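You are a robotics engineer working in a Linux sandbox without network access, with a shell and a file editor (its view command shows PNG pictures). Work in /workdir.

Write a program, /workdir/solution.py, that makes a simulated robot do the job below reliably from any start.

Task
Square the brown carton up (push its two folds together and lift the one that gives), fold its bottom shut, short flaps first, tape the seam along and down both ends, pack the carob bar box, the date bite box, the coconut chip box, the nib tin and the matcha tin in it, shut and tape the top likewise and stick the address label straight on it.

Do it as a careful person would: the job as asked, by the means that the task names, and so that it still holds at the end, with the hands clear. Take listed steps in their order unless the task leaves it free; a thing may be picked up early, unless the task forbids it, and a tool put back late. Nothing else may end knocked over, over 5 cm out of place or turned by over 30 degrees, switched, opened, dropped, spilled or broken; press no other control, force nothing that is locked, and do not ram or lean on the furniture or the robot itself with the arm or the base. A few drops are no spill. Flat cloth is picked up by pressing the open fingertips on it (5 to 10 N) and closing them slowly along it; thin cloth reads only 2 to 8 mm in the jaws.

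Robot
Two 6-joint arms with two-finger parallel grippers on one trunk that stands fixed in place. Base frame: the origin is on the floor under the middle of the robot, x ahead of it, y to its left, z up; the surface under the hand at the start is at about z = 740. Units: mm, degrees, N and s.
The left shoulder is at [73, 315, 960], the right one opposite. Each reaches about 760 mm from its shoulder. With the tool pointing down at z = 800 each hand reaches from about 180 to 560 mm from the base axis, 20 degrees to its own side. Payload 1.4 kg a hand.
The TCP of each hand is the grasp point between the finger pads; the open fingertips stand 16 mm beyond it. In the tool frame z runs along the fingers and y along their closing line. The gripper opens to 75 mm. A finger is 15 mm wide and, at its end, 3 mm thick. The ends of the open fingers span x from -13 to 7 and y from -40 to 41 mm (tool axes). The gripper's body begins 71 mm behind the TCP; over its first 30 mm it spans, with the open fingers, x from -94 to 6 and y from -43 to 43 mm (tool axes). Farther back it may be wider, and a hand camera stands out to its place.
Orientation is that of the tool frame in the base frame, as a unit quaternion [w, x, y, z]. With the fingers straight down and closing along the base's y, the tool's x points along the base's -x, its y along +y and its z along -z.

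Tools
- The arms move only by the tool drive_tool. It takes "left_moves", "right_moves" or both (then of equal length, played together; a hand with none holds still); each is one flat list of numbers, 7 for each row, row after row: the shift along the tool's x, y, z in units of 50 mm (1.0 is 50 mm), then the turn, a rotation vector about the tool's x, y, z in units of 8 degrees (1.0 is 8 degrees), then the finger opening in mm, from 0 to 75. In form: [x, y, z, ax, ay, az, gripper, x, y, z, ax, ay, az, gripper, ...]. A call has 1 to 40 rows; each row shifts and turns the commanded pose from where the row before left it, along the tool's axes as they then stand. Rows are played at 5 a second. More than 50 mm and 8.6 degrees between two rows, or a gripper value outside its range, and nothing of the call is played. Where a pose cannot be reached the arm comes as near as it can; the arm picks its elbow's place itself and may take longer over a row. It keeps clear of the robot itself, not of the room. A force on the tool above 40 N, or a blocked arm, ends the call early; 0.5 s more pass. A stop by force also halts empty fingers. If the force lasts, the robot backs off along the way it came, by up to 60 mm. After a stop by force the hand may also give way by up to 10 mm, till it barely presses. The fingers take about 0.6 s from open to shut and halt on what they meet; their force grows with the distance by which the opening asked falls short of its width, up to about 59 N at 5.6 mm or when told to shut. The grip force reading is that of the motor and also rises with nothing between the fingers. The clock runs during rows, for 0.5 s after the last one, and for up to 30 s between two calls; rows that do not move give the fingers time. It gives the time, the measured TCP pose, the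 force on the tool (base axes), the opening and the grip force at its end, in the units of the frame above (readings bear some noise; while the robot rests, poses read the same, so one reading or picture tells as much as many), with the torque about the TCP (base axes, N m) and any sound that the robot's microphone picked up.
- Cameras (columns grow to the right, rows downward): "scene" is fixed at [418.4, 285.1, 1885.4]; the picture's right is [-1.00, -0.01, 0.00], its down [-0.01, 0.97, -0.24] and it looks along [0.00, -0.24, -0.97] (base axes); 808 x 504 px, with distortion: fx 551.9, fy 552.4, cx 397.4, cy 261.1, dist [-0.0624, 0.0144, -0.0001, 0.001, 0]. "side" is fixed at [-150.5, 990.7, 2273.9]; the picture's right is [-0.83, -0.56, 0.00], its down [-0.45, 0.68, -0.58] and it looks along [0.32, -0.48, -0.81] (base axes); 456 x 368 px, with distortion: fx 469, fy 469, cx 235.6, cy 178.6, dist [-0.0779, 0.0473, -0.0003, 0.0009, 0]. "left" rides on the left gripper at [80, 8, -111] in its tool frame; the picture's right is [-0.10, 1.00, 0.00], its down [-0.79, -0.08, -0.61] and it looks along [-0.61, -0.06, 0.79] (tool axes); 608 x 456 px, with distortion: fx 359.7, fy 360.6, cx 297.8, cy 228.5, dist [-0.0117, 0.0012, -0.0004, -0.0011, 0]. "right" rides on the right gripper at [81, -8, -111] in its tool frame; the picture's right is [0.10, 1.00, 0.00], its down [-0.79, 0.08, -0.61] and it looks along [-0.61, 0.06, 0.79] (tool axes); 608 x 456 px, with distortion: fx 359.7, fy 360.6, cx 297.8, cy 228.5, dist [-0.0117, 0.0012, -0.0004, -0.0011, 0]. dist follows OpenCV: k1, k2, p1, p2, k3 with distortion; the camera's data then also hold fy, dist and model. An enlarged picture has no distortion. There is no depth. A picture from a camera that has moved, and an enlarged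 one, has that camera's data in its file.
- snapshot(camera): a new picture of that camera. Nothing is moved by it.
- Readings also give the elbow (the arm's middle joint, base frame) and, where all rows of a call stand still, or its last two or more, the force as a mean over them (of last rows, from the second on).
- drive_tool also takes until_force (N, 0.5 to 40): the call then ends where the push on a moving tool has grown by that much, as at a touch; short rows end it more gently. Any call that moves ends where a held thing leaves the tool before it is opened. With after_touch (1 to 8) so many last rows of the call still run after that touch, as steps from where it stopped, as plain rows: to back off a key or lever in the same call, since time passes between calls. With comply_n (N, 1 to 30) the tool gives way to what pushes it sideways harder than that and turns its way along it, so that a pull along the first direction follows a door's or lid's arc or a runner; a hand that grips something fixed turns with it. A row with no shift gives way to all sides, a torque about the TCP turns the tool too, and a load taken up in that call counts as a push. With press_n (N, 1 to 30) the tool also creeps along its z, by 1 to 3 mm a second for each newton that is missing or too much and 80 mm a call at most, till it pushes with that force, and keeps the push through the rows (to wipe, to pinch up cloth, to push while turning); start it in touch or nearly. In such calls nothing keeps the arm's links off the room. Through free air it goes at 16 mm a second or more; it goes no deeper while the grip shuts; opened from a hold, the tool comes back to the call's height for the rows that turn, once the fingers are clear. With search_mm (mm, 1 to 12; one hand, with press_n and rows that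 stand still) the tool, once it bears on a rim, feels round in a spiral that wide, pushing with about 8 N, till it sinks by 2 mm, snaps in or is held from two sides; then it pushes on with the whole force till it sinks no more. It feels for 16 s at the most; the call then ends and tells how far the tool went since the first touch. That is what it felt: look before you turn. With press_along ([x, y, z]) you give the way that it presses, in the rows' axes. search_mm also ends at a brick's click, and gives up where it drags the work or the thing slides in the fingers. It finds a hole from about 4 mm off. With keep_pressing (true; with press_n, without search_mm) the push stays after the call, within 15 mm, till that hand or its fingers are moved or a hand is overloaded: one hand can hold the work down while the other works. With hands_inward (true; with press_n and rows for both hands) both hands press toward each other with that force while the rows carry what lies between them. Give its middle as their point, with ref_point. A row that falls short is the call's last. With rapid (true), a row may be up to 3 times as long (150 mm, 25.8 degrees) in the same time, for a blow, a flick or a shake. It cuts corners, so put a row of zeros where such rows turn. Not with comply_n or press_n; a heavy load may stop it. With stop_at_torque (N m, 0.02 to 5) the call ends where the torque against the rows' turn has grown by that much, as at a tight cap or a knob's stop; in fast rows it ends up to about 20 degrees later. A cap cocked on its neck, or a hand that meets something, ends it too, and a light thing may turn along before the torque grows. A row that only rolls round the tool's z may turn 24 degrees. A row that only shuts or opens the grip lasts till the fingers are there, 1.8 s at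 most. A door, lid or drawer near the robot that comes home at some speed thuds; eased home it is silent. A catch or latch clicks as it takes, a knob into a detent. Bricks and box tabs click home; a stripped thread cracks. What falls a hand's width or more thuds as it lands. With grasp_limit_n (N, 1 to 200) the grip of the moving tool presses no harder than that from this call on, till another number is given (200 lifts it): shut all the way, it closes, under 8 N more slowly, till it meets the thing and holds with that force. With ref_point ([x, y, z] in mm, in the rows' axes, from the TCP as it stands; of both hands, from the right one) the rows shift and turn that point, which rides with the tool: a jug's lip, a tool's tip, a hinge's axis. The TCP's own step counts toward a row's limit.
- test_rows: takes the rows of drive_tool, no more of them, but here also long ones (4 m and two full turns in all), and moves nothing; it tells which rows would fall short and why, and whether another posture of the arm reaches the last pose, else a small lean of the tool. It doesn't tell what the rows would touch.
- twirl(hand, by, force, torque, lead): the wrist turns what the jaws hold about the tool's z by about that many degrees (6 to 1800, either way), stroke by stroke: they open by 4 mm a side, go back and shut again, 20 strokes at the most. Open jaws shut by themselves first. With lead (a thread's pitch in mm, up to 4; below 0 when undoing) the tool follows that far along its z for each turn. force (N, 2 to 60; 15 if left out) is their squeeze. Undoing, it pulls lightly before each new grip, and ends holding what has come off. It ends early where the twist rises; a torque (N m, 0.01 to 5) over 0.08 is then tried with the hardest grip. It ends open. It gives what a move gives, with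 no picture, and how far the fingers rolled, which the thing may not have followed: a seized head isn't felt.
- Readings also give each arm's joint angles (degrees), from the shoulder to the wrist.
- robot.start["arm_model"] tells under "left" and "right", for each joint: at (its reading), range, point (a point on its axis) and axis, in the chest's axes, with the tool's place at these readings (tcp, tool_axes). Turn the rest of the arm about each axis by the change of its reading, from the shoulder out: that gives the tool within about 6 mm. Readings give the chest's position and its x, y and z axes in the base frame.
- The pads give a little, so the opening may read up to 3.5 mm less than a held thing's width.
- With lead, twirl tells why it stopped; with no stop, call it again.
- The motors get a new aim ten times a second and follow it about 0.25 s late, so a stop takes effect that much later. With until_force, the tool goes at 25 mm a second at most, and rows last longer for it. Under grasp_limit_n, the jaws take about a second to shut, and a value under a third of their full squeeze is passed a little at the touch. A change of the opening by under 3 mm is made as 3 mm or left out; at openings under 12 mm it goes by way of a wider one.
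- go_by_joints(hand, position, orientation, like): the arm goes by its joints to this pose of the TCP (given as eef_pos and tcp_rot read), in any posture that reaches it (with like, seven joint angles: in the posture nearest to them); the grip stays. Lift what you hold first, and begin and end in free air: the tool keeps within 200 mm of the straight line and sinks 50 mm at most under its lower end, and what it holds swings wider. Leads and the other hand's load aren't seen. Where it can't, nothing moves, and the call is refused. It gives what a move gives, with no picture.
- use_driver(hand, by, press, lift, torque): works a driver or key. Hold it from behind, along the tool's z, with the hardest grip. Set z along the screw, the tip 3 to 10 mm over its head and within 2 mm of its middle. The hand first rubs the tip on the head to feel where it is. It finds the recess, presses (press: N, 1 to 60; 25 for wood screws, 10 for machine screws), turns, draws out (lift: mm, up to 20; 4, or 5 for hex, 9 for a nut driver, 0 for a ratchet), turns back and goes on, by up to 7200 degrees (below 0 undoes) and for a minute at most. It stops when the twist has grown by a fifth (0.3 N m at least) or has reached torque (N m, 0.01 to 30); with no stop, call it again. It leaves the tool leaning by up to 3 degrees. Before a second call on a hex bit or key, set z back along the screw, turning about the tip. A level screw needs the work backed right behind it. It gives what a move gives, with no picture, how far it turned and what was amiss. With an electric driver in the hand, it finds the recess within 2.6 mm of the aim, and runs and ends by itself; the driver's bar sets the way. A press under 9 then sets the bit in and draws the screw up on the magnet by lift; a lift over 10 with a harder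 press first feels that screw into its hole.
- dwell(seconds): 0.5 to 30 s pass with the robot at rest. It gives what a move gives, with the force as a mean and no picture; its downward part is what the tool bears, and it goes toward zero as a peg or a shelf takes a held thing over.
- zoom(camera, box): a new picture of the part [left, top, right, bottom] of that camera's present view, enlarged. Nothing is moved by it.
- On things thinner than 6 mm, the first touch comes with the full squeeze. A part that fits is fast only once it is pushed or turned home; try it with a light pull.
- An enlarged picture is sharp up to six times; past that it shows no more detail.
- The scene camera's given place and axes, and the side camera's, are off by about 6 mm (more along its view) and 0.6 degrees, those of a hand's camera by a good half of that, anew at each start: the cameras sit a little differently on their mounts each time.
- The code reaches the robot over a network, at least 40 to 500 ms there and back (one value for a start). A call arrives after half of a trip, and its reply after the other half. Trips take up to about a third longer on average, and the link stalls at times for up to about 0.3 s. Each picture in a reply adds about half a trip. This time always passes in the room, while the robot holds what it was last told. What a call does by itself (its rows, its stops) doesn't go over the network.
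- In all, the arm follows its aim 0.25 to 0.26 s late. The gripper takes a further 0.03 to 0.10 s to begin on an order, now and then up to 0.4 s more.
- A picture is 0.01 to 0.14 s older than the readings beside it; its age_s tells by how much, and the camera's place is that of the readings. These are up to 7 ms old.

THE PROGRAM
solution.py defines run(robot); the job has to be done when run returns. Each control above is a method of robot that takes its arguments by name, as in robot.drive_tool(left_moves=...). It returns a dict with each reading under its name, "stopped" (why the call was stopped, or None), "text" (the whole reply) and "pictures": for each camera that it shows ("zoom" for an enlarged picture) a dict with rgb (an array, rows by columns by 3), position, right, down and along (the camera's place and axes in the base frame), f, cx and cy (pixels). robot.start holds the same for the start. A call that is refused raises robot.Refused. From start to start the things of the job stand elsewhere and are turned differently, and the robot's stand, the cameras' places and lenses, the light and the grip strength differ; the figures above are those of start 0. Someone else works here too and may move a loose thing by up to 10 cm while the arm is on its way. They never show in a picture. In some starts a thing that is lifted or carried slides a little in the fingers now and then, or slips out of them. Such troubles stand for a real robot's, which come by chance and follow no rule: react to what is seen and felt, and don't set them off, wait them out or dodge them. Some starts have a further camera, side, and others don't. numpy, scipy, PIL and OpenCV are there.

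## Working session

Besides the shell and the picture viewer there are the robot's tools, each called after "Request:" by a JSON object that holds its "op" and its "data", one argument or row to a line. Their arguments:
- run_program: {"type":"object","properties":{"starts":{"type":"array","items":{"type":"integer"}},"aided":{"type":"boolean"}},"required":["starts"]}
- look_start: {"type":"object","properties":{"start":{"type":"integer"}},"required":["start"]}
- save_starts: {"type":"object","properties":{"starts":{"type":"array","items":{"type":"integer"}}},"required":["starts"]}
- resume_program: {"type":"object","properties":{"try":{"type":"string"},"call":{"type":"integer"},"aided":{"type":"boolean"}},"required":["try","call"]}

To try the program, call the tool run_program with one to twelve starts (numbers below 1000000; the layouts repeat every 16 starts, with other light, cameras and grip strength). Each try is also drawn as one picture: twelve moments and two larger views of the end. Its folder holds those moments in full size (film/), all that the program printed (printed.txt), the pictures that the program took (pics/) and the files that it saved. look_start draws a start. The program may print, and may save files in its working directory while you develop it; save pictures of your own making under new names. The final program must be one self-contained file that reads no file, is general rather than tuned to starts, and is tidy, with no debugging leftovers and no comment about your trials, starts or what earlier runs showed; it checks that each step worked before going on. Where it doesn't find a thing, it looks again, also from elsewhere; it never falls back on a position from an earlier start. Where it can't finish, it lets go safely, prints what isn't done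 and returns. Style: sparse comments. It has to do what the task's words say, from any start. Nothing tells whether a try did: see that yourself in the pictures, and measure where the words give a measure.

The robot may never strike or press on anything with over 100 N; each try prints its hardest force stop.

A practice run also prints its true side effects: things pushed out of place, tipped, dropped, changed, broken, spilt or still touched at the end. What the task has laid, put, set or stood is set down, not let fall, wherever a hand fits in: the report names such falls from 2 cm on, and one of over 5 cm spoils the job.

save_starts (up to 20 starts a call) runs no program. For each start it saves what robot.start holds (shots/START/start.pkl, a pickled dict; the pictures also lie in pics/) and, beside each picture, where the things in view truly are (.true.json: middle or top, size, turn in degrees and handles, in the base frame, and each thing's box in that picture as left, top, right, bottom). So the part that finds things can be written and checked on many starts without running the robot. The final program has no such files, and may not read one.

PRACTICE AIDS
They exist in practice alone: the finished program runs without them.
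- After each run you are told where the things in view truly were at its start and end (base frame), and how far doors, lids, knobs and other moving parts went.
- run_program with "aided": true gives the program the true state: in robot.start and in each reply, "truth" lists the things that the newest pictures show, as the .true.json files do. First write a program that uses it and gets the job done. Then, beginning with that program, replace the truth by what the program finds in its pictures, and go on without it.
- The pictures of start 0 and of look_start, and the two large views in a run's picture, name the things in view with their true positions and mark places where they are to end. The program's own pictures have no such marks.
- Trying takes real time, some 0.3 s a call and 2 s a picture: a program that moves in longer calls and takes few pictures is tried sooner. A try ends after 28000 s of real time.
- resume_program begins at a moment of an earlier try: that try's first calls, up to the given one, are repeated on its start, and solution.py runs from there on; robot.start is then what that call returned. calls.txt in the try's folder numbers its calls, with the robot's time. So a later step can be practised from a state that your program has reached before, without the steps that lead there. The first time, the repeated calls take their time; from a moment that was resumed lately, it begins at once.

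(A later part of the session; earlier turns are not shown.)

```bash
cd /workdir; sed -n 521,979p src/d_steps.py; cat dev/h.py; cat batch.sh
```

```text
            far, near, short = *self.flaps[:2], min(self.flaps[2:])
            if short < FOLDED < max(far, near):
                break
            if min(far, near) > FOLDED:
                return
            if short < FOLDED:
                place, action, outcome = self.fold_at, self.fold_short, [0, 0, 55, 55]
            elif far < 18:
                place, action, outcome = self.fold_at, self.crease_far, [30, near, 82, 86]
            else:
                place, action, outcome = self.tape_at, self.fold_long, [47, 47, 86, 86]
            self.place(place, 22, 8)
            self.attempt(action)
            self.see_box(flaps=outcome)
        raise Trouble("the flaps would not stay folded")

    def at_gun(self, place, spot, attitude, up, grip=None):
        return place.at(*spot + UP * (GUN_Z + up)), place.axes @ attitude, grip

    def see_gun(self):
        """If someone has moved the gun, its home has moved with it."""
        left, self.gun = self.gun, self.eyes.gun(self.gun)
        if not self.gun_held and not self.gun.near(left, 22, 12):
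            self.gun_home = self.gun.moved(*left.local(self.gun_home.origin)[:2], self.gun_home.yaw - left.yaw)
        self.gun_held = False

    def grasp_gun(self, spot, attitude, trust=0):
        """The hand's own view corrects the aim across the handle and, as far as it is trusted, along it."""
        arms = self.arms
        arms.go("right", self.at_gun(self.gun, spot, attitude, 120, 60), by_joints=True, spin=8, hold=0)
        arms.go("right", self.at_gun(self.gun, spot, attitude, 45))
        arms.settle("right")
        seen = self.eyes.below("right", see_gun, self.gun, 0.25)
        if not seen.near(self.gun, 40, 12):
            raise Trouble("the tape gun is not where it was")
        self.gun = self.gun.moved(*self.gun.local(seen.origin)[:2] * V(trust, 0.8), 0.5 * (seen.yaw - self.gun.yaw))
        arms.go("right", self.at_gun(self.gun, spot, attitude, 0), speed=8)
        self.gun_held = True
        self.shut_on("right", "handle", 17, 27)
        arms.untrim("right")
        arms.go("right", self.at_gun(self.gun, spot, attitude, 24), speed=6, push=3.5 * UP)

    def lay_gun(self, place, spot, attitude):
        arms = self.arms
        arms.go("right", self.at_gun(place, spot, attitude, 24), speed=10, spin=5)
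        arms.settle("right", times=2)
        arms.go("right", self.at_gun(place, spot, attitude, 0), speed=5, push=FREE["right"], ramp=9)
        arms.fingers("right", 60)
        arms.untrim("right")
        arms.go("right", self.at_gun(place, spot, attitude, 120), hold=0)
        arms.park("right")
        self.gun = place
        self.see_gun()

    def turn_gun(self, goal):
        """The hand leans so that it stays clear of the platform, and its camera of the table's edge."""
        for lean, pitch in product((0, 10, 18), (18, 6, -6)):
            hand = rx(lean) @ ry(-pitch) @ DOWN
            (p, R), end = (self.at_gun(place, TURN_GRIP, hand, 0)[:2] for place in (self.gun, goal))
            if self.room.off_edge(p + R @ V(90, 0, -120), 25) and min(off_platform(p, R), off_platform(*end)) > 14:
                break
        else:
            hand = ry(6) @ DOWN
        if self.attempt(self.grasp_gun, TURN_GRIP, hand):
            self.attempt(self.lay_gun, goal, TURN_GRIP, hand)

    def handy(self, place, spare):
        """Tells whether the hand can take a gun that lies there the way that taping needs."""
        pose = self.at_gun(place, TAPE_GRIP, TAPE_HAND, 0)[:2]
        q = ik("right", *pose)[0]
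        return (0 < q[5] < 113 - 6 * spare and off_platform(*pose) > 16 + 16 * spare
                and self.room.off_edge(links("right", q)[3], 78 + 22 * spare))

    def handy_place(self):
        """The gun's home, turned about the roll and shifted no more than it takes."""
        home = self.gun_home
        for turn, shift in sorted(grid((176, 4), (30, 10)) + V(0, 30), key=lambda change: np.abs(change) @ (1, 0.2)):
            place = Place(*(home.at(*ROLL) - rz(home.yaw + turn) @ ROLL)[:2] + shift * V(-0.4, 1), home.yaw + turn)
            if self.handy(place, 1):
                return place
        raise Trouble("the tape gun lies out of reach")

    def take_gun(self):
        for _ in range(7):
            self.see_gun()
            goal = self.handy_place()
            if not self.handy(self.gun, 0) or not self.gun.near(goal, 40, 15):
                self.turn_gun(goal)
            elif self.attempt(self.lift_gun):
                return
        raise Trouble("the tape gun could not be picked up")

    def lift_gun(self):
        self.grasp_gun(TAPE_GRIP, TAPE_HAND, 0.7)
        self.arms.go("right", self.at_gun(self.gun, TAPE_GRIP, TAPE_HAND, 140), hold=0)

    def hold_shut(self):
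        """Presses both long flaps down, one finger on each, beyond the middle of the seam."""
        arms, A = self.arms, along_seam(25)
        arms.go("left", self.box.tip(0, 57, self.top + 95, A, 70), by_joints=True, hold=0)
        arms.go("left", self.box.tip(0, 57, self.top + 55, A), speed=15)
        arms.settle("left")
        for up, share, opening in ((35, 0, 70), (22, 0.25, 62), (10, 0.5, 56), (0, 0.8, 54), (0, 1, 54)):
            arms.go("left", self.box.tip(0, 57, self.top + up, A, opening), speed=8, hold=1, ramp=2, push=-HOLD * share * UP)
            arms.trim("left", [UP], 0.5)
        self.note("shut", self.box.local(arms.tip("left")) - self.top * UP)

    def hold_aside(self):
        arms, A = self.arms, along_seam(20, 22)
        arms.untrim("left")
        arms.shift("left", self.box.axes @ V(0, 25, 25), speed=6, hold=0, push=FREE["left"])
        arms.go("left", self.box.tip(60, 60, self.top + 25, A, 0), self.box.tip(57, 15, self.top + 20, A), speed=10)
        arms.settle("left")
        arms.go("left", self.box.tip(57, 15, self.top - 2, A), speed=6, hold=0)
        arms.go("left", push=-HOLD * UP, ramp=4, hold=3)

    def with_gun(self, y, z, tilt):
        """Pose of the hand that has the gun's roller over the seam, z above the carton's top."""
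        A = self.box.axes @ np.array([[0, 0, -1], [0, -1, 0], [-1, 0, 0]]) @ rz(-tilt)
        return self.box.at(0, y, self.top + z) + A @ (TAPE_GRIP - ROLLER), A @ TAPE_HAND, None

    def roller_at(self):
        p, R = self.arms.pose("right")
        return (self.box.local(p + R @ TAPE_HAND.T @ (ROLLER - TAPE_GRIP)) - self.top * UP)[1:]

    def roll(self, *points, force=(0, 0), contact=None, gain=0.5, **options):
        """Takes the roller through (y, z, tilt) with a force along y and z; gives the y and z that it reached."""
        arms, box = self.arms, self.box
        path = [self.with_gun(*point) for point in points]
        lever, push = box.at(0, points[-1][0], self.top + points[-1][1]) - path[-1][0], box.axes @ V(0, *force)
        brace = -HOLD * UP - np.clip(force[0], -5, 6) * box.axes[:, 1]
        arms.move(right=path, push={"right": np.r_[push + 4 * UP, np.cross(lever / 1000, push)], "left": brace}, **options)
        if gain:
            arms.trim("right", [box.axes[:, contact]] if contact else [], gain, lever)
        self.note("roll", points[-1], force, "->", self.roller_at(), arms.width("right"), " ".join(arms.sounds))
        return self.roller_at()

    def run_tape(self):
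        arms, roll = self.arms, self.roll
        del arms.sounds[:]
        arms.go("right", self.with_gun(-95, 240 - self.top, 0), by_joints=True, hold=0, push=4 * UP)
        arms.go("right", self.with_gun(-150, 30, 10), speed=20, hold=0)
        roll((-150, -10, 10), speed=15, gain=0.8)
        roll((-145, -45, 10), speed=10, gain=0.8)
        roll((-136, -67, 10), speed=6)
        loose = arms.offset["right"]
        y, z = roll((-122, -67, 10), force=(3, 0), contact=1, speed=4, hold=3)
        roll((y, -67, 10), force=(8, 0), contact=1)
        for height in (-50, -33, -17):
            y, z = roll((y - 3, height, 10), force=(7.5, 0), contact=1, speed=4)
        wall, arms.offset["right"] = y - 4, loose
        for height in range(-9, 46, 6):
            y, z = roll((wall + np.clip(height + 5, 0, 10), height, 10), force=(1.5, 0), gain=0, speed=3)
            if y > wall + 10 and z > -5:
                break
        else:
            raise Trouble("the roller did not get over the near edge")
        y, top = roll((max(y, wall + 22), z + 2, 10), force=(1, 0), gain=0, speed=3, hold=0)
        y, top = roll((y + 8, 7, 10), force=(2, -7), contact=2, speed=3)
        for along, tilt in ((wall + 62, 6), (wall + 96, 0)):
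            y, top = roll((along, top, tilt), force=(1, -7), contact=2, speed=6, spin=3)
        self.hold_aside()
        for along, tilt in ((-5, -10), (20, -22), (45, -35), (75, -50), (wall + 226, -57)):
            y, top = roll((along, top, tilt), force=(0, -7), contact=2, speed=6, spin=3)
        for along in wall + np.arange(233, 280, 6):
            y, z = roll((along, top - 2, -57), force=(0, -4), gain=0, speed=3)
            if z < top - 9:
                break
        else:
            raise Trouble("the roller did not get over the far edge")
        y, z = roll((y - 2, top - 28, -57), force=(-3, -1), contact=1, speed=3)
        for depth in (34, 54, 74):
            y, z = roll((y + 3, top - depth, -57), force=(-7.5, 0), contact=1, speed=4)
        del arms.sounds[:]
        for tilt in (-50, -43, -36, -29, -22):
            roll((y + 4, top - 74, tilt), force=(-5, 0), gain=0, spin=3, hold=1)
            if "snap" in arms.sounds:
                break
        else:
            raise Trouble("the tape did not tear off")
        roll((y + 30, top - 66, tilt), (y + 30, top - 40, -25), gain=0, speed=12, hold=0)

    def holds_gun(self):
        return self.arms.grip["right"] == 0 and 17 < self.arms.width("right") < 27

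    def leave_seam(self):
        """Takes the left hand off the carton and the gun, from wherever it is, back to its place."""
        arms, box = self.arms, self.box
        arms.untrim()
        if np.linalg.norm(arms.tip("left") - box.at(0, 0, self.top)) < 150:
            arms.shift("left", box.axes @ V(15, 0, 25), speed=6, hold=0, push=FREE["left"])
            arms.shift("left", box.axes @ V(40, 20, 30), hold=0)
        if not self.holds_gun():
            raise Trouble("the tape gun slipped out")
        y, z = self.roller_at()
        if z < 50 and abs(y) < 180:
            away = np.sign(y) * max(abs(y), 150) if z < 10 else y
            arms.shift("right", box.axes @ V(0, away - y, max(0, min(10, z))), speed=8, hold=0, push=4 * UP)
            arms.shift("right", (70 - z) * UP, speed=12, hold=0)
        if y > -100:
            arms.go("right", self.with_gun(0, 85, -10), hold=0)
        arms.go("right", self.at_gun(self.gun, TAPE_GRIP, TAPE_HAND, 150), by_joints=True, hold=0, push=4 * UP)
        arms.park("left")
        self.lay_gun(self.gun, TAPE_GRIP, TAPE_HAND)

    def tape_seam(self):
        try:
            self.hold_shut()
            self.run_tape()
            return True
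        except Trouble as trouble:
            self.note("FAILED", "run_tape", str(trouble)[:90])
            return False
        finally:
            self.attempt(self.leave_seam)

    def tape(self):
        for _ in range(3):
            self.place(self.tape_at, 25, 8)
            self.take_gun()
            taped = self.tape_seam() and self.eyes.taped(self.box, self.top)
            if taped:
                self.box = taped
                return
            self.see_box()
        raise Trouble("the tape did not hold")

    def clamped(self, place, y, z, gap=-2):
        return {h: place.tip(s * (78.5 + gap), y, z, CLAMP_HAND[h], 0) for h, s in SIDE.items()}

    def clamp(self, y, z, force):
        """Holds the carton between the fingertips of both hands, on its long walls."""
        arms, box = self.arms, self.box
        arms.move(**both(self.clamped(box, y, z + 130, 50)), by_joints=True, hold=0)
        arms.move(**both(self.clamped(box, y, z + 15, 30)), speed=20, hold=0)
        arms.move(**both(self.clamped(box, y, z, 14)), speed=8)
        arms.settle(*SIDE, times=2)
        arms.move(**both(self.clamped(box, y, z)), speed=4, hold=0)
        arms.move(push={h: -s * force * box.axes[:, 0] for h, s in SIDE.items()}, ramp=4, hold=4)

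    def unclamp(self, place, y, z):
        arms = self.arms
        arms.move(**both(self.clamped(place, y, z, 3)), push=FREE, ramp=4, hold=3)
        arms.untrim()
        arms.move(**both(self.clamped(place, y, z + 5, 28), self.clamped(place, y, z + 130, 50)), speed=15, hold=0)
        arms.park()

    def swing_round(self):
        """Lifts the carton off centre, so that it swings round, and sets it down on its taped end."""
        arms, box = self.arms, self.box
        self.clamp(45, 88, 13)
        for y, z in ((55, 120), (80, 160), (110, 185), (130, 204), (125, 186), (90, 180), (45, 162), (10, 133), (-12, 98)):
            arms.move(**both(self.clamped(box, y, z)), speed=8, hold=1)
            for h in SIDE:
                arms.trim(h, [box.axes[:, 0]], 0.4)
        self.unclamp(box, -12, 98)

    def turn_over(self):
        for _ in range(3):
            done, self.top = self.attempt(self.swing_round), SHORT
            with suppress(Trouble):
                if done:
                    return self.see_box(self.box.moved(y=28), [0] * 4)
            self.box, self.top = self.eyes.taped(self.box, TALL), TALL
            if not self.box:
                break
        raise Trouble("the carton would not turn over")

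    def above(self, name, z, opening=None):
        """The hand's waypoint over a good. It leans away from the robot's stand and, high up, stays within reach."""
        good = self.goods[name]
        lean = np.clip((280 - good.origin[0]) / 4.5, 0, 15) * np.cos(rad(good.yaw))
        p, R, _ = good.tip(lean * max(z - 45, 0) / 60, 0, z, along_seam(STOW[name][3], lean) if z < 200 else along_seam(14))
        return drawn_in("left", p, R, opening) if z > 100 else (p, R, opening)

    def pick(self, name):
        arms, width = self.arms, GOODS[name][0][0]
        arms.go("left", self.above(name, 130, min(75, width + 20)), by_joints=True, hold=0)
        for _ in range(4):
            arms.go("left", self.above(name, 70), speed=15)
            arms.settle("left")
            before = self.goods[name]
            good = self.eyes.below("left", lambda view, guess, r: see_good(view, name, guess, r), before, 0.3)
            self.goods[name] = good
            if good.near(before, 7, 6):
                break
        arms.go("left", self.above(name, 21), speed=9)
        arms.settle("left")
        self.shut_on("left", name, width - 5, width + 6, 11)
        arms.untrim("left")
        arms.go("left", self.above(name, 70), speed=8, hold=0)
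        arms.go("left", self.above(name, 215), speed=20, hold=0)

    def stow(self, name):
        arms, box = self.arms, self.box
        x, y, z, _, pitch = STOW[name]
        lean = -13 * np.sign(x)

        def inside(k, up, opening=None):
            return box.tip(k * x, y + (1 - k) * (-26 - y) * 0.5, up, along_seam(pitch, k * lean), opening)
< truncated lines 301-457 >
...for name, _ in steps[i:])}.")
            return job.give_up()
    print("The carton is packed, taped and labelled.")
"""development harness: truth-backed eyes, notes, resume"""
import sys,pickle,glob
from lib import *
import lib
from PIL import Image
np.set_printoptions(precision=1,suppress=True,linewidth=200)
def I(v):
    if isinstance(v,dict): return '/'.join(I(x) for x in v.values())
    if isinstance(v,Place): return I([*v.origin[:2],v.yaw])
    if isinstance(v,str): return v
    return ','.join(str(int(round(x))) for x in np.atleast_1d(v))
Place.__repr__=lambda s:I(s)
sys.path.insert(0,'/workdir/dev')
from core import project,rays,on_plane
def true_flat(T):
    """precise flat pose from all listed parts"""
    M={'brown carton':(0,0),'front top flap':(89,0),'front bottom flap':(-89,0),'back wall':(0,-150),'back top flap':(89,-150),'back bottom flap':(-89,-150),
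       'left wall':(0,35.2),'left top flap':(85,35.2),'left bottom flap':(-85,35.2),'right wall':(0,-185),'right top flap':(85,-185),'right bottom flap':(-85,-185)}
    assert sum(k in T for k in M)>1
    ks=[k for k in M if k in T];A=np.array([complex(*M[k]) for k in ks]);B=np.array([complex(*T[k]['centre'][:2]) for k in ks])
    r=np.sum((B-B.mean())*np.conj(A-A.mean()));r/=abs(r);o=B.mean()-r*A.mean()
    return Place(o.real,o.imag,deg(np.angle(r)))
_sight=lib.sight_flat
def sight_rec(view,flat):
    r=_sight(view,flat);a=DevArms.one
    pickle.dump(dict(flat=flat,r=r,q={h:a.joints(h) for h in SIDE},rgb=cv2.imencode('.jpg',view.rgb,[1,95])[1],open=np.packbits(view.open>0),view={k:getattr(view,k) for k in('position','axes','focal','centre','dist')}),open(f'sight_{a.calls:04d}.pkl','wb'));return r
lib.sight_flat=sight_rec
class DevArms(Arms):
    calls=0;job=None
    def __init__(s,robot): DevArms.one=s;super().__init__(robot);s.truth={};s.take(robot.start)
    def take(s,r):
        for t in r.get('truth') or []: s.truth[t['name'].replace('brown carton ','')]=dict(t,seen=s.calls)
    def call(s,control,**kw):
        s.calls+=1;r=super().call(control,**kw);s.take(r)
        if r.get('stopped'):s.job.note('STOP',r['stopped'][:160])
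        for l in r['text'].split('\n'):
            if control=='drive_tool' and not l.startswith(('left_','right_','chest','time_s','left joints','right joints','truth','stop','heard')): s.job.note('##',l[:200])
        return r
    def move(s,left=None,right=None,**kw):
        for h,W in(('left',left),('right',right)):
            W=[(w[0],s.aim[h][1] if w[1] is None else w[1]) for w in W or [] if w[0] is not None]
            if W and margin(h,W)<2: w=min(W,key=lambda w:ik(h,*w)[1]);s.job.note('!! reach',h,I(margin(h,W)),I(w[0]),I(ik(h,*w)[0]))
        s.job.save();super().move(left,right,**kw);s.job.save()
    def dwell(s,t): super().dwell(t);s.job.save()
class TrueEyes:
    def __init__(s,arms): s.arms=arms
    def snap(s,*cams):
        for c in cams or('scene','side'):
            if c in s.arms.robot.start.get('pictures',{c:0}) or c!='side' or s.arms.robot.start['time_s']>0:
                try:s.arms.call('snapshot',camera=c)
                except Trouble:pass
        return {k:t for k,t in s.arms.truth.items() if t['seen']>=s.arms.calls-1}
    def survey(s):
        s.snap();T=s.arms.truth;g=[V(*T[k]['centre']) for k in('carob bar box','coconut chip box')];b=g[0]+(g[1]-g[0])*110/155
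        s.table_front=b[0]-175;s.free_span=(T['red tape gun']['centre'][1]+90,b[1]-80);s.note('span',s.free_span,s.table_front)
    def note(s,*a):s.arms.job.note(*a)
    def flat(s,guess=None):
        t=s.snap()['brown carton'];p=Place(*t['centre'][:2],wrap(t['yaw']+90));s.note('flat',p);return p
    def gun(s,guess=None):
        s.snap();t=s.arms.truth['red tape gun'];p=Place(*t['centre'][:2],t['yaw']);s.note('gun',p,t['tilt']);return p
    def label(s,guess=None):
        s.snap();t=s.arms.truth['address label'];return Place(*t['centre'][:2],t['yaw']+90)
    def good(s,name):
        s.snap('scene','left');t=s.arms.truth[name];p=Place(*t['centre'][:2],wrap(t['yaw']+90,180) if 'box' in name else 88)
        s.note(name,s.arms.job.box.local(V(*t['centre'])),wrap(t['yaw']+90-s.arms.job.box.yaw,180),t.get('tilt',0),'old'*(t['seen']<s.arms.calls-1));return p
    def fit(s,show=True):
        T=s.snap();M={'brown carton':V(-76.5,0,0),'back wall':V(76.5,0,0),'left wall':V(0,111.5,0),'right wall':V(0,-111.5,0)}
        for e,k0 in(('top',1),('bottom',-1)):
            for n,d in(('front',V(-1,0,0)),('back',V(1,0,0)),('left',V(0,1,0)),('right',V(0,-1,0))):
                k=f'{n} {e} flap'
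                if k in T: a=rad(T[k]['now']);M[k]=d*(V(76.5,111.5,0)-36*np.sin(a))+V(0,0,k0*(51+36*np.cos(a)))
        ks=[k for k in M if k in T];A=np.array([M[k] for k in ks]);B=np.array([T[k]['centre'] for k in ks])
        U,S,Vt=np.linalg.svd((B-B.mean(0)).T@(A-A.mean(0)));R=U@Vt;c=B.mean(0)-R@A.mean(0);yaw=heading(R[:,1])-90
        if show:s.note('box',c,wrap(yaw-45,180)+45,'top',R[:,2]*100,' '.join(''.join(w[0] for w in k.split()[:2])+f"{T[k]['now']:.0f}" for k in sorted(ks,key=lambda x:x.split()[1:2]+[x]) if 'now' in T[k] and k not in('back wall',)))
        s.T=T;return c,wrap(yaw-45,180)+45,R
    def tube(s,guess):
        c,yaw,R=s.fit();return Place(*c[:2],yaw),[s.T[k]['now'] for k in('left wall','right wall','back wall') if k in s.T][0]
    def box(s,guess,top,short,long):
        c,yaw,R=s.fit();assert abs(R[2,2])>.97;return Place(*c[:2],yaw)
class RecEyes(TrueEyes):
    """true eyes that keep the pictures"""
    def rec(s,kind,args,P=None,r=0,cam='scene'):
        a=s.arms;pics={cam:a.call('snapshot',camera=cam)['pictures'][cam]};n0=a.calls
        if r:
            c=pics[cam];uv=project(c,P);k=r*c['f']/((np.array(P)-c['position'])@c['along']);H,W=c['rgb'].shape[:2]
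            box=[int(x) for x in(max(0,uv[0]-k*W/H),max(0,uv[1]-k),min(W,uv[0]+k*W/H),min(H,uv[1]+k))]
            try:pics['zoom']=a.call('zoom',camera=cam,box=box)['pictures']['zoom']
            except Trouble:pass
        T={k:t for k,t in a.truth.items() if t['seen']>=n0}
        pics={k:dict(p,rgb=cv2.imencode('.png',p['rgb'])[1]) for k,p in pics.items()}
        pickle.dump(dict(kind=kind,args=args,pics=pics,truth=T,old=dict(a.truth),now={k:v for k,v in a.now.items() if k not in('pictures','truth')}),open(f'look_{n0:04d}_{kind}.pkl','wb'))
        s.last=T;return T
    def snap(s,*cams): return s.last
    def survey(s):
        s.rec('survey',(),V(430,-20,740),330);s.rec('side',(),cam='side') if 'side' in s.arms.robot.start['pictures'] else 0
        s.rec('survey',());super().survey()
    def flat(s,guess=None):
        s.rec('flat',(guess,),guess.at(0,-75,0) if guess else V(430,-70,740),230);return super().flat()
    def gun(s,guess=None):
        s.rec('gun',(guess,),s.arms.truth['red tape gun']['centre'],170);return super().gun()
    def gun_below(s,guess): s.rec('gun_below',(guess,),cam='right')
    def label(s,guess=None):
        if guess:s.rec('label_near',(guess,),cam='right')
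        else:s.rec('label',(),s.arms.truth['address label']['centre'],110)
        return super().label()
    def good(s,name,guess=None):
        if guess:s.rec('good_below',(name,guess),cam='left')
        else:s.rec('good',(name,),s.arms.truth[name]['centre'],130 if 'carob' in name else 0)
        return super().good(name)
    def tube(s,guess):
        s.rec('tube',(guess,),guess.at(0,0,80),200);return super().tube(guess)
    def box(s,guess,top,short,long):
        s.rec('box',(guess,top,short,long),guess.at(0,0,top*.7),190 if top>150 else 170);return super().box(guess,top,short,long)
STEPS='survey square stand fold_flaps tape turn_over pack fold_flaps tape gun_back stick_label'.split()
class Dev(Job):
    quiet=()
    def __init__(s,robot,eyes=Eyes):
        old=lib.Arms,lib.Eyes;lib.Arms,lib.Eyes=DevArms,eyes;super().__init__(robot);lib.Arms,lib.Eyes=old;s.arms.job=s
        if robot.start['time_s']>0:
            key=s.key();best=(1e9,None)
            for f in sorted(glob.glob('/workdir/runs/*/state2.pkl'))[::-1][:60]:
                with open(f,'rb') as fh:
                    try:
                        while 1:
                            k,v=pickle.load(fh);e=np.abs(k-key)[1:].sum()+0.1*abs(k-key)[0]
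                            if e<best[0]-1e-6 or (e<best[0]+1e-6 and best[2]==f): best=(e,v,f)
                    except EOFError: pass
            for o,d in zip((s,s.arms,s.eyes),pickle.loads(best[1])): o.__dict__.update(d)
            d=pickle.load(open(glob.glob('/workdir/rooms/%s.pkl'%s.tag)[0],'rb'));s.eyes.fixed=d[1];s.__dict__["room"]=d[0]
            print('resumed at',s.arms.calls,'err',round(best[0],2));assert best[0]<15
    def lab(s,n):
        a=s.arms;s.view('side',s.box.at(-33,10,130),100,n);s.eyes.snap('scene');t=a.truth['address label']
        s.note(n,s.box.local(V(*t['centre'])),wrap(t['yaw']-s.box.yaw,180),t['tilt'],V(*t['foot_top_z'])-846,'tip',s.box.local(a.tip('right')),a.width('right'))
    off=None
    def saw(s,what,cam,view,found,score,least,guess=None):
        a=s.arms;T={k:t for k,t in a.truth.items() if t['seen']>=a.calls-4};out=[];p=found if isinstance(found,Place) else found[0];t=None
        try:
            if what=='flat carton':
                t=true_flat(T)
                if (s.off is None or a.calls<12) and score>least: s.off=p.origin-t.origin
            elif what=='shut carton': found=(found[0],found[1]*100);t=None
            elif 'carton' in what:
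                e=TrueEyes(a);e.snap=lambda *x:T;c,yaw,R=e.fit(False);t=Place(*c[:2],yaw);end='bottom' if R[2,2]<0 else 'top'
                out=['true',' '.join(k.split()[0][0]+I(T[k]['now']) if k in T else '-' for k in ['left wall']+[f'{n} {end} flap' for n in('back','front','left','right')])]+([I(R[:,2]*100)] if abs(R[2,2])<.99 and what=='carton' else [])
            elif what=='below': t=Place(*(guess.origin-s.off)[:2],guess.yaw)
            elif what=='grey board': k=min((T[n] for n in T if 'board' in n),key=lambda k:np.linalg.norm(k['centre']-p.origin));t=Place(*k['centre'][:2],k['yaw']+90)
            else: k=T['red tape gun' if 'gun' in what else what];t=Place(*k['centre'][:2],k['yaw']+(0 if 'gun' in what else 90))
        except Exception as e: pass
        err=['err',I([*(p.origin-s.off-t.origin)[:2],wrap(p.yaw-t.yaw,180)])] if t and s.off is not None else []
        s.note('saw' if score>least else 'MISSED',what,cam or 'hand',p,*([] if p is found else found[1:]),'%.2f'%score,*err,*out)
        pickle.dump(dict(what=what,cam=cam,found=found,score=score,guess=guess,truth=T,top=s.top,off=s.off,rgb=cv2.imencode('.png',view.rgb)[1],open=np.packbits(view.open>0),
            view={k:getattr(view,k) for k in('position','axes','focal','centre','dist')}),open(f'saw_{a.calls:04d}_{what.split()[-1] if what!="flat carton" else "flat"}.pkl','wb'))
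    def look_round(s):
        import uuid;s.tag=uuid.uuid4().hex;pickle.dump((None,s.eyes.fixed),open('/workdir/rooms/%s.pkl'%s.tag,'wb'));super().look_round()
    def __setattr__(s,k,v):
        s.__dict__[k]=v
        if k=='room' and v is not None: pickle.dump((v,s.eyes.fixed),open('/workdir/rooms/%s.pkl'%s.tag,'wb'))
    def state(s,name,cam=None,r=230,z=150):
        a=s.arms;n=a.calls
        if cam: s.view(cam,s.box.at(0,0,z),r,name)
        for c in s.eyes.fixed:
            if c!=cam: a.call('snapshot',camera=c)
        T={k:t for k,t in a.truth.items() if t['seen']>n};e=TrueEyes(a);e.snap=lambda *x:T;c,yaw,R=e.fit(False);end='bottom' if R[2,2]<0.5 else 'top'
        w=[T[k]['now'] for k in('left wall','right wall') if k in T]+[180-T[k]['now'] for k in('back wall',) if k in T]
        print(name,f'#{n}',I(c+s.off-V(0,0,740)),I(yaw),'up',I(R[:,2]*100),'wall',I(w[:1]),' '.join(k[0]+I(T[k]['now']) if k in T else '-' for k in [f'{n} {end} flap' for n in('back','front','left','right')]))
    def trace(s,every=1,cam=None,**kw):
        a=s.arms;old=a.move;k=[0]
        def move(*x,**y):
            old(*x,**y);k[0]+=1
            if k[0]%every==0: s.state('t%02d'%k[0],cam,**kw)
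        a.move=move
    def key(s): n=s.arms.now;return np.r_[n['time_s'],n['left_eef_pos'],n['right_eef_pos']]
    def save(s):
        v=[{k:x for k,x in o.__dict__.items() if k not in('arms','eyes','robot','now','job','quiet','cams','note','last','room','fixed','move')} for o in(s,s.arms,s.eyes)]
        with open('state2.pkl','ab') as f: pickle.dump((s.key(),pickle.dumps(v)),f)
    def note(s,*a):
        t=' '.join([f'#{s.arms.calls}',*[I(x) for x in a]]);open('log.txt','a').write(t+'\n')
        if a[:2]==('FAILED','END') or (a[0] not in s.quiet and s.quiet!='all'): print(t)
    def do(s,*names):
        for n in names:
            try: n() if callable(n) else getattr(s,n)()
            except Trouble as e:
                import traceback;s.note('FAILED','END',str(e),str([f.name for f in traceback.extract_tb(e.__traceback__)][1:]));return False
            s.save();open('log.txt','a').write(f"== {getattr(n,'__name__',n)} done #{s.arms.calls} t{s.arms.now['time_s']:.0f}\n")
        return True
    def view(s,cam,P,r,name):
        if not hasattr(s,'cams'): s.cams={}
        if cam in SIDE or cam not in s.cams: s.cams[cam]=s.arms.call('snapshot',camera=cam)['pictures'][cam]
        c=p=s.cams[cam]
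        if r:
            uv=project(c,P);k=max(15,r*c['f']/((np.array(P)-c['position'])@c['along']));H,W=c['rgb'].shape[:2];uv=np.clip(uv,20,[W-20,H-20])
            p=s.arms.call('zoom',camera=cam,box=[int(x) for x in(max(0,uv[0]-k),max(0,uv[1]-k),min(W,uv[0]+k),min(H,uv[1]+k))])['pictures']['zoom']
        Image.fromarray(p['rgb']).save(name+'.png');pickle.dump((p,dict(s.arms.truth),{k:v for k,v in s.arms.now.items() if k not in('pictures','truth')}),open(name+'.pkl','wb'))
    def test(s,hand,w):
        a=s.arms;p,R=links(hand,a.build[hand].joints(*w[:2]))[4:];p0,R0=a.sent[hand]
        t=a.call('test_rows',**{hand+'_moves':np.r_[R0.T@(p-p0)/50,rotvec(R0.T@R)/8,w[2] or 70].tolist()})['text']
        return t
    def ends(s):
        """turns the finished carton so that the hands' cameras see both ends"""
        a=s.arms;s.view('scene',s.box.at(0,0,100),150,'end');b=s.box;g=Place(400,-20,10)
        c=b.at(0,-55,0);R=rz(-50)@ry(-12)@DOWN
        def w(t,z): return c+rz(b.yaw-t)@V(-88,145,z)-16*R[:,2],R,0
        a.go('left',w(-10,170),by_joints=True);a.go('left',w(-10,45),speed=12);a.go('left',*[w(t,45) for t in range(0,56,5)],speed=8)
        a.go('left',w(45,45),w(45,170),speed=12);a.park();g=Place(*(c+rz(b.yaw-52)@V(0,55,0))[:2],b.yaw-52)
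        for h,k in SIDE.items():
            R=rz(g.yaw-k*65)@ry(-28)@DOWN;p=g.at(0,113*k,50)-R@(V(80,8*k,-111)+250*V(-.39,0,.92))
            a.go(h,(p,R,75),by_joints=True,hold=3);s.view(h,None,0,'end_'+h);a.park(h)
#!/bin/bash
cd /workdir; python build.py <<'F'
def run(robot):
    j=Dev(robot);j.quiet='all'
    if j.do(*STEPS): j.view('scene',j.box.at(0,0,100),170,'end')
    else: j.view('scene',j.box.at(0,0,100),230,'end')
F
```

```bash
cd /workdir; sed -n 818,979p src/d_steps.py
```

```text
        def inside(k, up, opening=None):
            return box.tip(k * x, y + (1 - k) * (-26 - y) * 0.5, up, along_seam(pitch, k * lean), opening)

        arms.go("left", box.tip(0, -26, 215, along_seam(14)), by_joints=True, speed=20, spin=4)
        arms.settle("left")
        arms.go("left", inside(0.4, 135), inside(0.8, 105), speed=10, spin=4, hold=0)
        arms.go("left", inside(1, z + 48), speed=8, spin=4)
        arms.settle("left")
        arms.go("left", inside(1, z + 12), speed=6)
        self.note("stow", box.local(arms.tip("left")), arms.width("left"))
        if arms.width("left") < 30 or box.local(arms.tip("left"))[2] > z + 36:
            raise Trouble(f"the {name} did not go in")
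        arms.fingers("left", arms.width("left") + 11)
        arms.untrim("left")
        arms.go("left", inside(1, z + 55), inside(0.7, 115), inside(0.3, 150), box.tip(0, -26, 205, along_seam(14)),
                speed=12, hold=0)

    def put_back(self, name):
        arms = self.arms
        arms.untrim("left")
        arms.go("left", drawn_in("left", V(*arms.pose("left")[0][:2], TABLE + 230), arms.aim["left"][1]), speed=12, hold=0)
        arms.go("left", self.above(name, 215), self.above(name, 70), speed=20, hold=0)
        arms.go("left", self.above(name, 21), speed=6)
        arms.fingers("left", 75)

    def carry(self, name):
        try:
            self.pick(name)
            self.stow(name)
            self.arms.park("left")
        except Trouble:
            if self.arms.grip["left"] == 0 and abs(self.arms.width("left") - GOODS[name][0][0]) < 5:
                self.put_back(name)
            raise

    def pack(self):
        for name in GOODS:
            for _ in range(5):
                self.place(self.fold_at, 22, 7)
                self.goods[name] = self.eyes.good(name, self.goods[name])
                if np.all(np.abs(self.box.local(self.goods[name].origin)[:2]) < (75, 110)) or self.attempt(self.carry, name):
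                    break
                self.see_box()
            else:
                raise Trouble(f"the {name} could not be packed")
        self.see_box()

    def peel_label(self):
        """Pinches the end that overhangs the feeder and peels the label off."""
        arms, label = self.arms, self.label
        A = ry(np.interp(np.linalg.norm((label.origin - shoulder("right"))[:2]), [370, 520], [15, 0])) @ LABEL_HAND
        while ik("right", *label.tip(-42, 0, 77, A)[:2])[0][5] < -105:
            A = A @ rz(2)
        arms.go("right", label.tip(-105, 0, 170, A, 36), by_joints=True, hold=0)
        arms.go("right", label.tip(-85, 0, 92, A), speed=15)
        arms.settle("right", times=2)
        if not self.eyes.below("right", see_label, label, 0.2).near(label, 30, 20):
            raise Trouble("the label is not where it was")
        arms.go("right", label.tip(-42, 0, 77, A), speed=8)
        arms.settle("right", times=2)
        arms.fingers("right", 0, hold=5, grasp_limit_n=200)
        arms.go("right", label.tip(-42, 0, 140, A), speed=5, hold=0)
        arms.go("right", label.tip(-80, 0, 215, A), speed=10)
        arms.untrim("right")
        arms.go("right", self.with_label(44, 50), by_joints=True, speed=20)
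        if not self.eyes.label_gone(label):
            raise Trouble("the label stayed on the feeder")

    def take_label(self):
        for _ in range(4):
            self.label = self.eyes.label(self.label)
            if self.attempt(self.peel_label):
                return
        raise Trouble("the label would not come off the feeder")

    def with_label(self, angle, up):
        """Waypoint of the hand that holds the label by one end, at this angle above its other end on the carton."""
        return self.box.tip(LABEL_X, -57 + 98 * np.cos(rad(angle)), self.top + 98 * np.sin(rad(angle)) + up, rz(-90) @ LABEL_HAND)

    def lay_label(self):
        """Lets the hanging end touch first and draws the label down flat behind it."""
        arms, arc, place, A = self.arms, self.with_label, self.box.moved(x=LABEL_X), rz(-90) @ LABEL_HAND
        arms.go("right", arc(44, 28), speed=8)
        arms.settle("right", times=2)
        for angle in (44, 32, 20, 10, 4):
            arms.go("right", arc(angle, 4), speed=5)
            arms.trim("right", gain=0.5)
        arms.go("right", arc(4, 8)[:2] + (10,), hold=4)
        arms.go("right", place.tip(0, 62, self.top + 16, A), speed=3, hold=0)
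        arms.untrim()
        arms.go("right", place.tip(0, 100, self.top + 25, A), place.tip(0, 100, self.top + 70, A), speed=8, hold=0)
        arms.park("right")

    def press_label(self):
        arms, place, A = self.arms, self.box.moved(x=LABEL_X), along_seam(20)
        arms.go("left", place.tip(0, 0, self.top + 70, A, 54), by_joints=True, hold=0)
        arms.go("left", place.tip(0, 0, self.top + 25, A), speed=15)
        arms.settle("left")
        for opening in (54, 16):
            dabs = [place.tip(0, y, self.top + z, A, opening) for y in (0, -22, -44, 22, 44) for z in (20, -20, -20, 20)]
            arms.go("left", *dabs, speed=14)
        arms.go("left", place.tip(0, 44, self.top + 70, A), hold=0)
        arms.park("left")

    def stick_label(self):
        self.take_label()
        self.lay_label()
        self.press_label()
        self.box = self.eyes.taped(self.box, self.top) or self.box
        label = self.eyes.label(self.box.moved(x=LABEL_X, yaw=90), 40, self.top)
        self.note("label", self.box.local(label.origin), wrap(label.yaw - self.box.yaw - 90, 180))
        if abs(wrap(label.yaw - self.box.yaw - 90, 180)) > 6:
            raise Trouble("the label is askew")

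    def gun_back(self):
        for _ in range(4):
            self.see_gun()
            if self.gun.near(self.gun_home, 18, 10):
                return
            self.turn_gun(self.gun_home)
        raise Trouble("the tape gun would not go back")

    def set_aside(self, goal):
        self.clamp(-15, 80, 9)
        self.arms.move(**both(self.clamped(goal, -15, 82)), speed=8)
        self.unclamp(goal, -15, 82)

    def tray_back(self):
        """Moves the carton off the place of the goods' board, and that board back."""
        if not self.tray_home:
            return
        for _ in range(4):
            x, y, _ = self.tray_home.local(self.box.origin)
            if y < -195:
                self.move_board("left", TRAY, self.tray, self.tray_home)
                return
            goal = Place(*self.tray_home.at(x + 25, -220, 0)[:2], self.box.yaw)
            self.attempt(self.set_aside, goal)
            self.box = self.eyes.taped(goal, self.top) or self.box
        raise Trouble("the carton would not make way for the goods' board")

    def give_up(self):
        for step in (self.withdraw, self.board_back, self.gun_back)[:3 if self.gun else 1]:
            with suppress(Trouble):
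                step()


def run(robot):
    job = Job(robot)
    steps = [("look the table over", job.survey), ("square the carton", job.square), ("stand it bottom up", job.stand),
             ("fold the bottom", job.fold_flaps), ("tape the bottom", job.tape), ("turn it over", job.turn_over),
             ("pack it", job.pack), ("fold the top", job.fold_flaps), ("tape the top", job.tape),
             ("put the tape gun back", job.gun_back), ("stick the label on straight", job.stick_label),
             ("tidy up", job.tray_back)]
    for i, (_, step) in enumerate(steps):
        try:
            step()
        except Trouble as trouble:
            print(f"Stopped, because {trouble}. Not done: {', '.join(name for name, _ in steps[i:])}.")
            return job.give_up()
    print("The carton is packed, taped and labelled.")
```

```bash
cd /workdir; cat runs/141_start14/log.txt | cut -c1-170 | tail -90
```

```text
#10 saw date bite box scene 397,-17,-44 0.74 err -2,-1,0
#11 saw date bite box scene 396,-17,-44 0.74 err -3,-1,0
#12 saw coconut chip box scene 450,-68,-44 0.68 err -2,0,0
#13 saw coconut chip box scene 450,-68,-43 0.69 err -2,0,1
#14 saw nib tin scene 532,-85,51 0.81 err -3,1,-85
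#15 saw nib tin scene 532,-85,51 0.76 err -3,1,-85
#16 saw matcha tin scene 471,-150,42 0.79 err -2,1,86
#17 saw matcha tin scene 470,-150,42 0.79 err -3,1,86
#18 saw grey board scene 419,-38,-44 0.91
#40 build right 10 0,0,1,1,-3,-1,0,-4,-1,0,-1,0,-2,-1,2,0,0,0
#40 build right 10 0,0,1,1,-3,-1,0,-4,-2,0,-1,0,-2,-1,2,0,0,0
#42 saw flat carton scene 265,-224,-23 0.69 err 0,0,1
#43 corner 144 84
#44 saw grey board scene 419,-38,-44 0.91 err 453,546,-17
#44 plan 419,-38,-44 343,35,-44 347,30,-44 527,-142,740 -1,1,0 -76,73,0
#49 shove -6,4,-3 539,-150,741 8,1,-1
#50 shove -13,7,-3 530,-139,741 12,-2,-1
#51 shove -2,0,-4 504,-117,742 10,-2,-3
#52 shove 0,-2,-4 487,-101,742 9,-1,-3
#53 shove 2,-3,-4 469,-85,742 9,-1,-2
#54 shove 4,-3,-4 452,-71,742 9,0,-1
#58 saw grey board scene 347,35,-47 0.80 err -3,-4,1
#58 plan 347,35,-47 340,28,-43 347,30,-44 376,144,740 -1,-1,0 -14,-5,0
#59 saw grey board scene 347,35,-47 0.80 err -3,-4,1
#59 plan 347,35,-47 377,109,-26 372,122,-12 340,-96,740 1,1,0 77,72,0
#64 shove 10,8,-2 324,-109,740 -6,-5,4
#65 shove 9,8,-3 341,-95,741 -8,-9,6
#66 shove -8,-9,-5 374,-62,743 -7,-6,3
#67 shove 5,4,-4 375,-62,742 -9,-8,3
#68 shove -5,-1,-3 401,-42,741 -7,-7,3
#69 shove -6,0,-3 417,-29,741 -6,-7,2
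#73 saw grey board scene 360,95,-19 0.54 err -3,-1,0
#73 plan 360,95,-19 370,117,-13 372,122,-12 358,-5,740 0,1,0 20,22,0
#78 shove 4,10,-2 351,-22,740 -6,-8,4
#79 shove 6,9,-3 360,-10,741 -9,-11,4
#80 shove 14,18,-3 361,-9,741 -10,-12,7
#84 saw grey board scene 361,96,-18 0.54 err -2,-2,0
#84 plan 361,96,-18 371,118,-12 372,122,-12 360,-4,740 0,1,0 20,22,0
#89 shove 3,7,-2 354,-18,740 -5,-6,4
#90 shove 5,9,-3 362,-9,741 -9,-10,4
#91 shove 14,19,-3 363,-8,741 -11,-14,5
#95 saw grey board scene 362,96,-18 0.58 err -3,-2,0
#95 plan 362,96,-18 371,119,-12 372,122,-12 361,-3,740 0,1,0 20,22,0
#100 shove 4,9,-2 354,-20,740 -6,-8,5
#101 shove 5,8,-3 364,-7,740 -8,-10,4
#102 shove 13,18,-3 365,-7,740 -11,-13,7
#106 saw grey board scene 361,98,-17 0.53 err -3,-2,1
#106 plan 361,98,-17 371,120,-11 372,122,-12 362,-2,740 0,1,0 20,23,0
#111 shove 5,10,-2 355,-19,740 -6,-7,5
#112 shove 6,8,-3 363,-6,741 -9,-11,6
#113 shove 15,19,-3 364,-6,741 -11,-14,8
#117 saw grey board scene 361,100,-17 0.53 err -4,-2,0
#117 plan 361,100,-17 370,122,-11 372,122,-12 362,0,740 0,1,0 20,23,0
#122 shove 4,11,-2 355,-18,740 -6,-8,5
#123 shove 6,9,-3 363,-5,741 -9,-12,5
#124 shove 15,20,-3 364,-5,740 -11,-14,8
#128 saw grey board scene 363,99,-17 0.52 err -3,-2,0
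#128 plan 363,99,-17 372,122,-11 372,122,-12 363,0,740 0,1,0 20,23,0
#133 shove 4,8,-2 357,-15,740 -6,-7,4
#134 shove 4,9,-3 366,-5,741 -7,-10,3
#135 shove 13,19,-3 367,-5,741 -12,-13,7
#139 saw grey board scene 363,100,-17 0.57 err -2,-2,0
#139 plan 363,100,-17 372,123,-11 372,122,-12 364,1,740 0,1,0 20,23,0
#144 shove 5,9,-2 356,-16,740 -5,-6,4
#145 shove 4,8,-3 368,-3,741 -7,-9,5
#146 shove 13,18,-3 368,-3,741 -10,-14,7
#150 saw grey board scene 363,102,-16 0.51 err -3,-2,0
#150 plan 363,102,-16 372,125,-10 372,122,-12 366,2,740 0,1,0 19,23,0
#155 shove 6,9,-2 358,-14,740 -5,-6,4
#156 shove 4,9,-3 369,-2,741 -9,-11,3
#157 shove 13,19,-3 370,-1,741 -12,-14,7
#161 saw carob bar box scene 259,131,-16 0.85 err -3,-4,1
#162 saw carob bar box scene 259,131,-16 0.88 err -3,-4,1
#163 saw date bite box scene 336,110,-16 0.83 err -3,-2,0
#164 saw date bite box scene 335,110,-16 0.82 err -4,-2,0
#165 saw coconut chip box scene 407,89,-16 0.77 err -4,-2,0
#166 saw coconut chip box scene 406,89,-16 0.74 err -5,-2,0
#167 saw nib tin scene 488,112,66 0.80 err -5,-1,83
#168 saw nib tin scene 487,112,66 0.75 err -6,-1,83
#169 saw matcha tin scene 463,27,56 0.78 err -4,-1,72
#170 saw matcha tin scene 463,27,56 0.75 err -4,-1,72
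#171 saw flat carton scene 265,-223,-23 0.72 err 0,0,1
#178 slide lag -3,-3,4
#184 saw flat carton scene 266,-223,-23 0.71 err 0,0,1
#191 slide lag -3,-4,4
#197 saw flat carton scene 268,-221,-23 0.72 err 0,0,1
#204 slide lag -4,-4,4
#210 saw flat carton scene 269,-220,-23 0.72 err 0,0,1
#217 slide lag -3,-4,4
#222 FAILED END the flat carton would not come out ['survey', 'draw_out']
```

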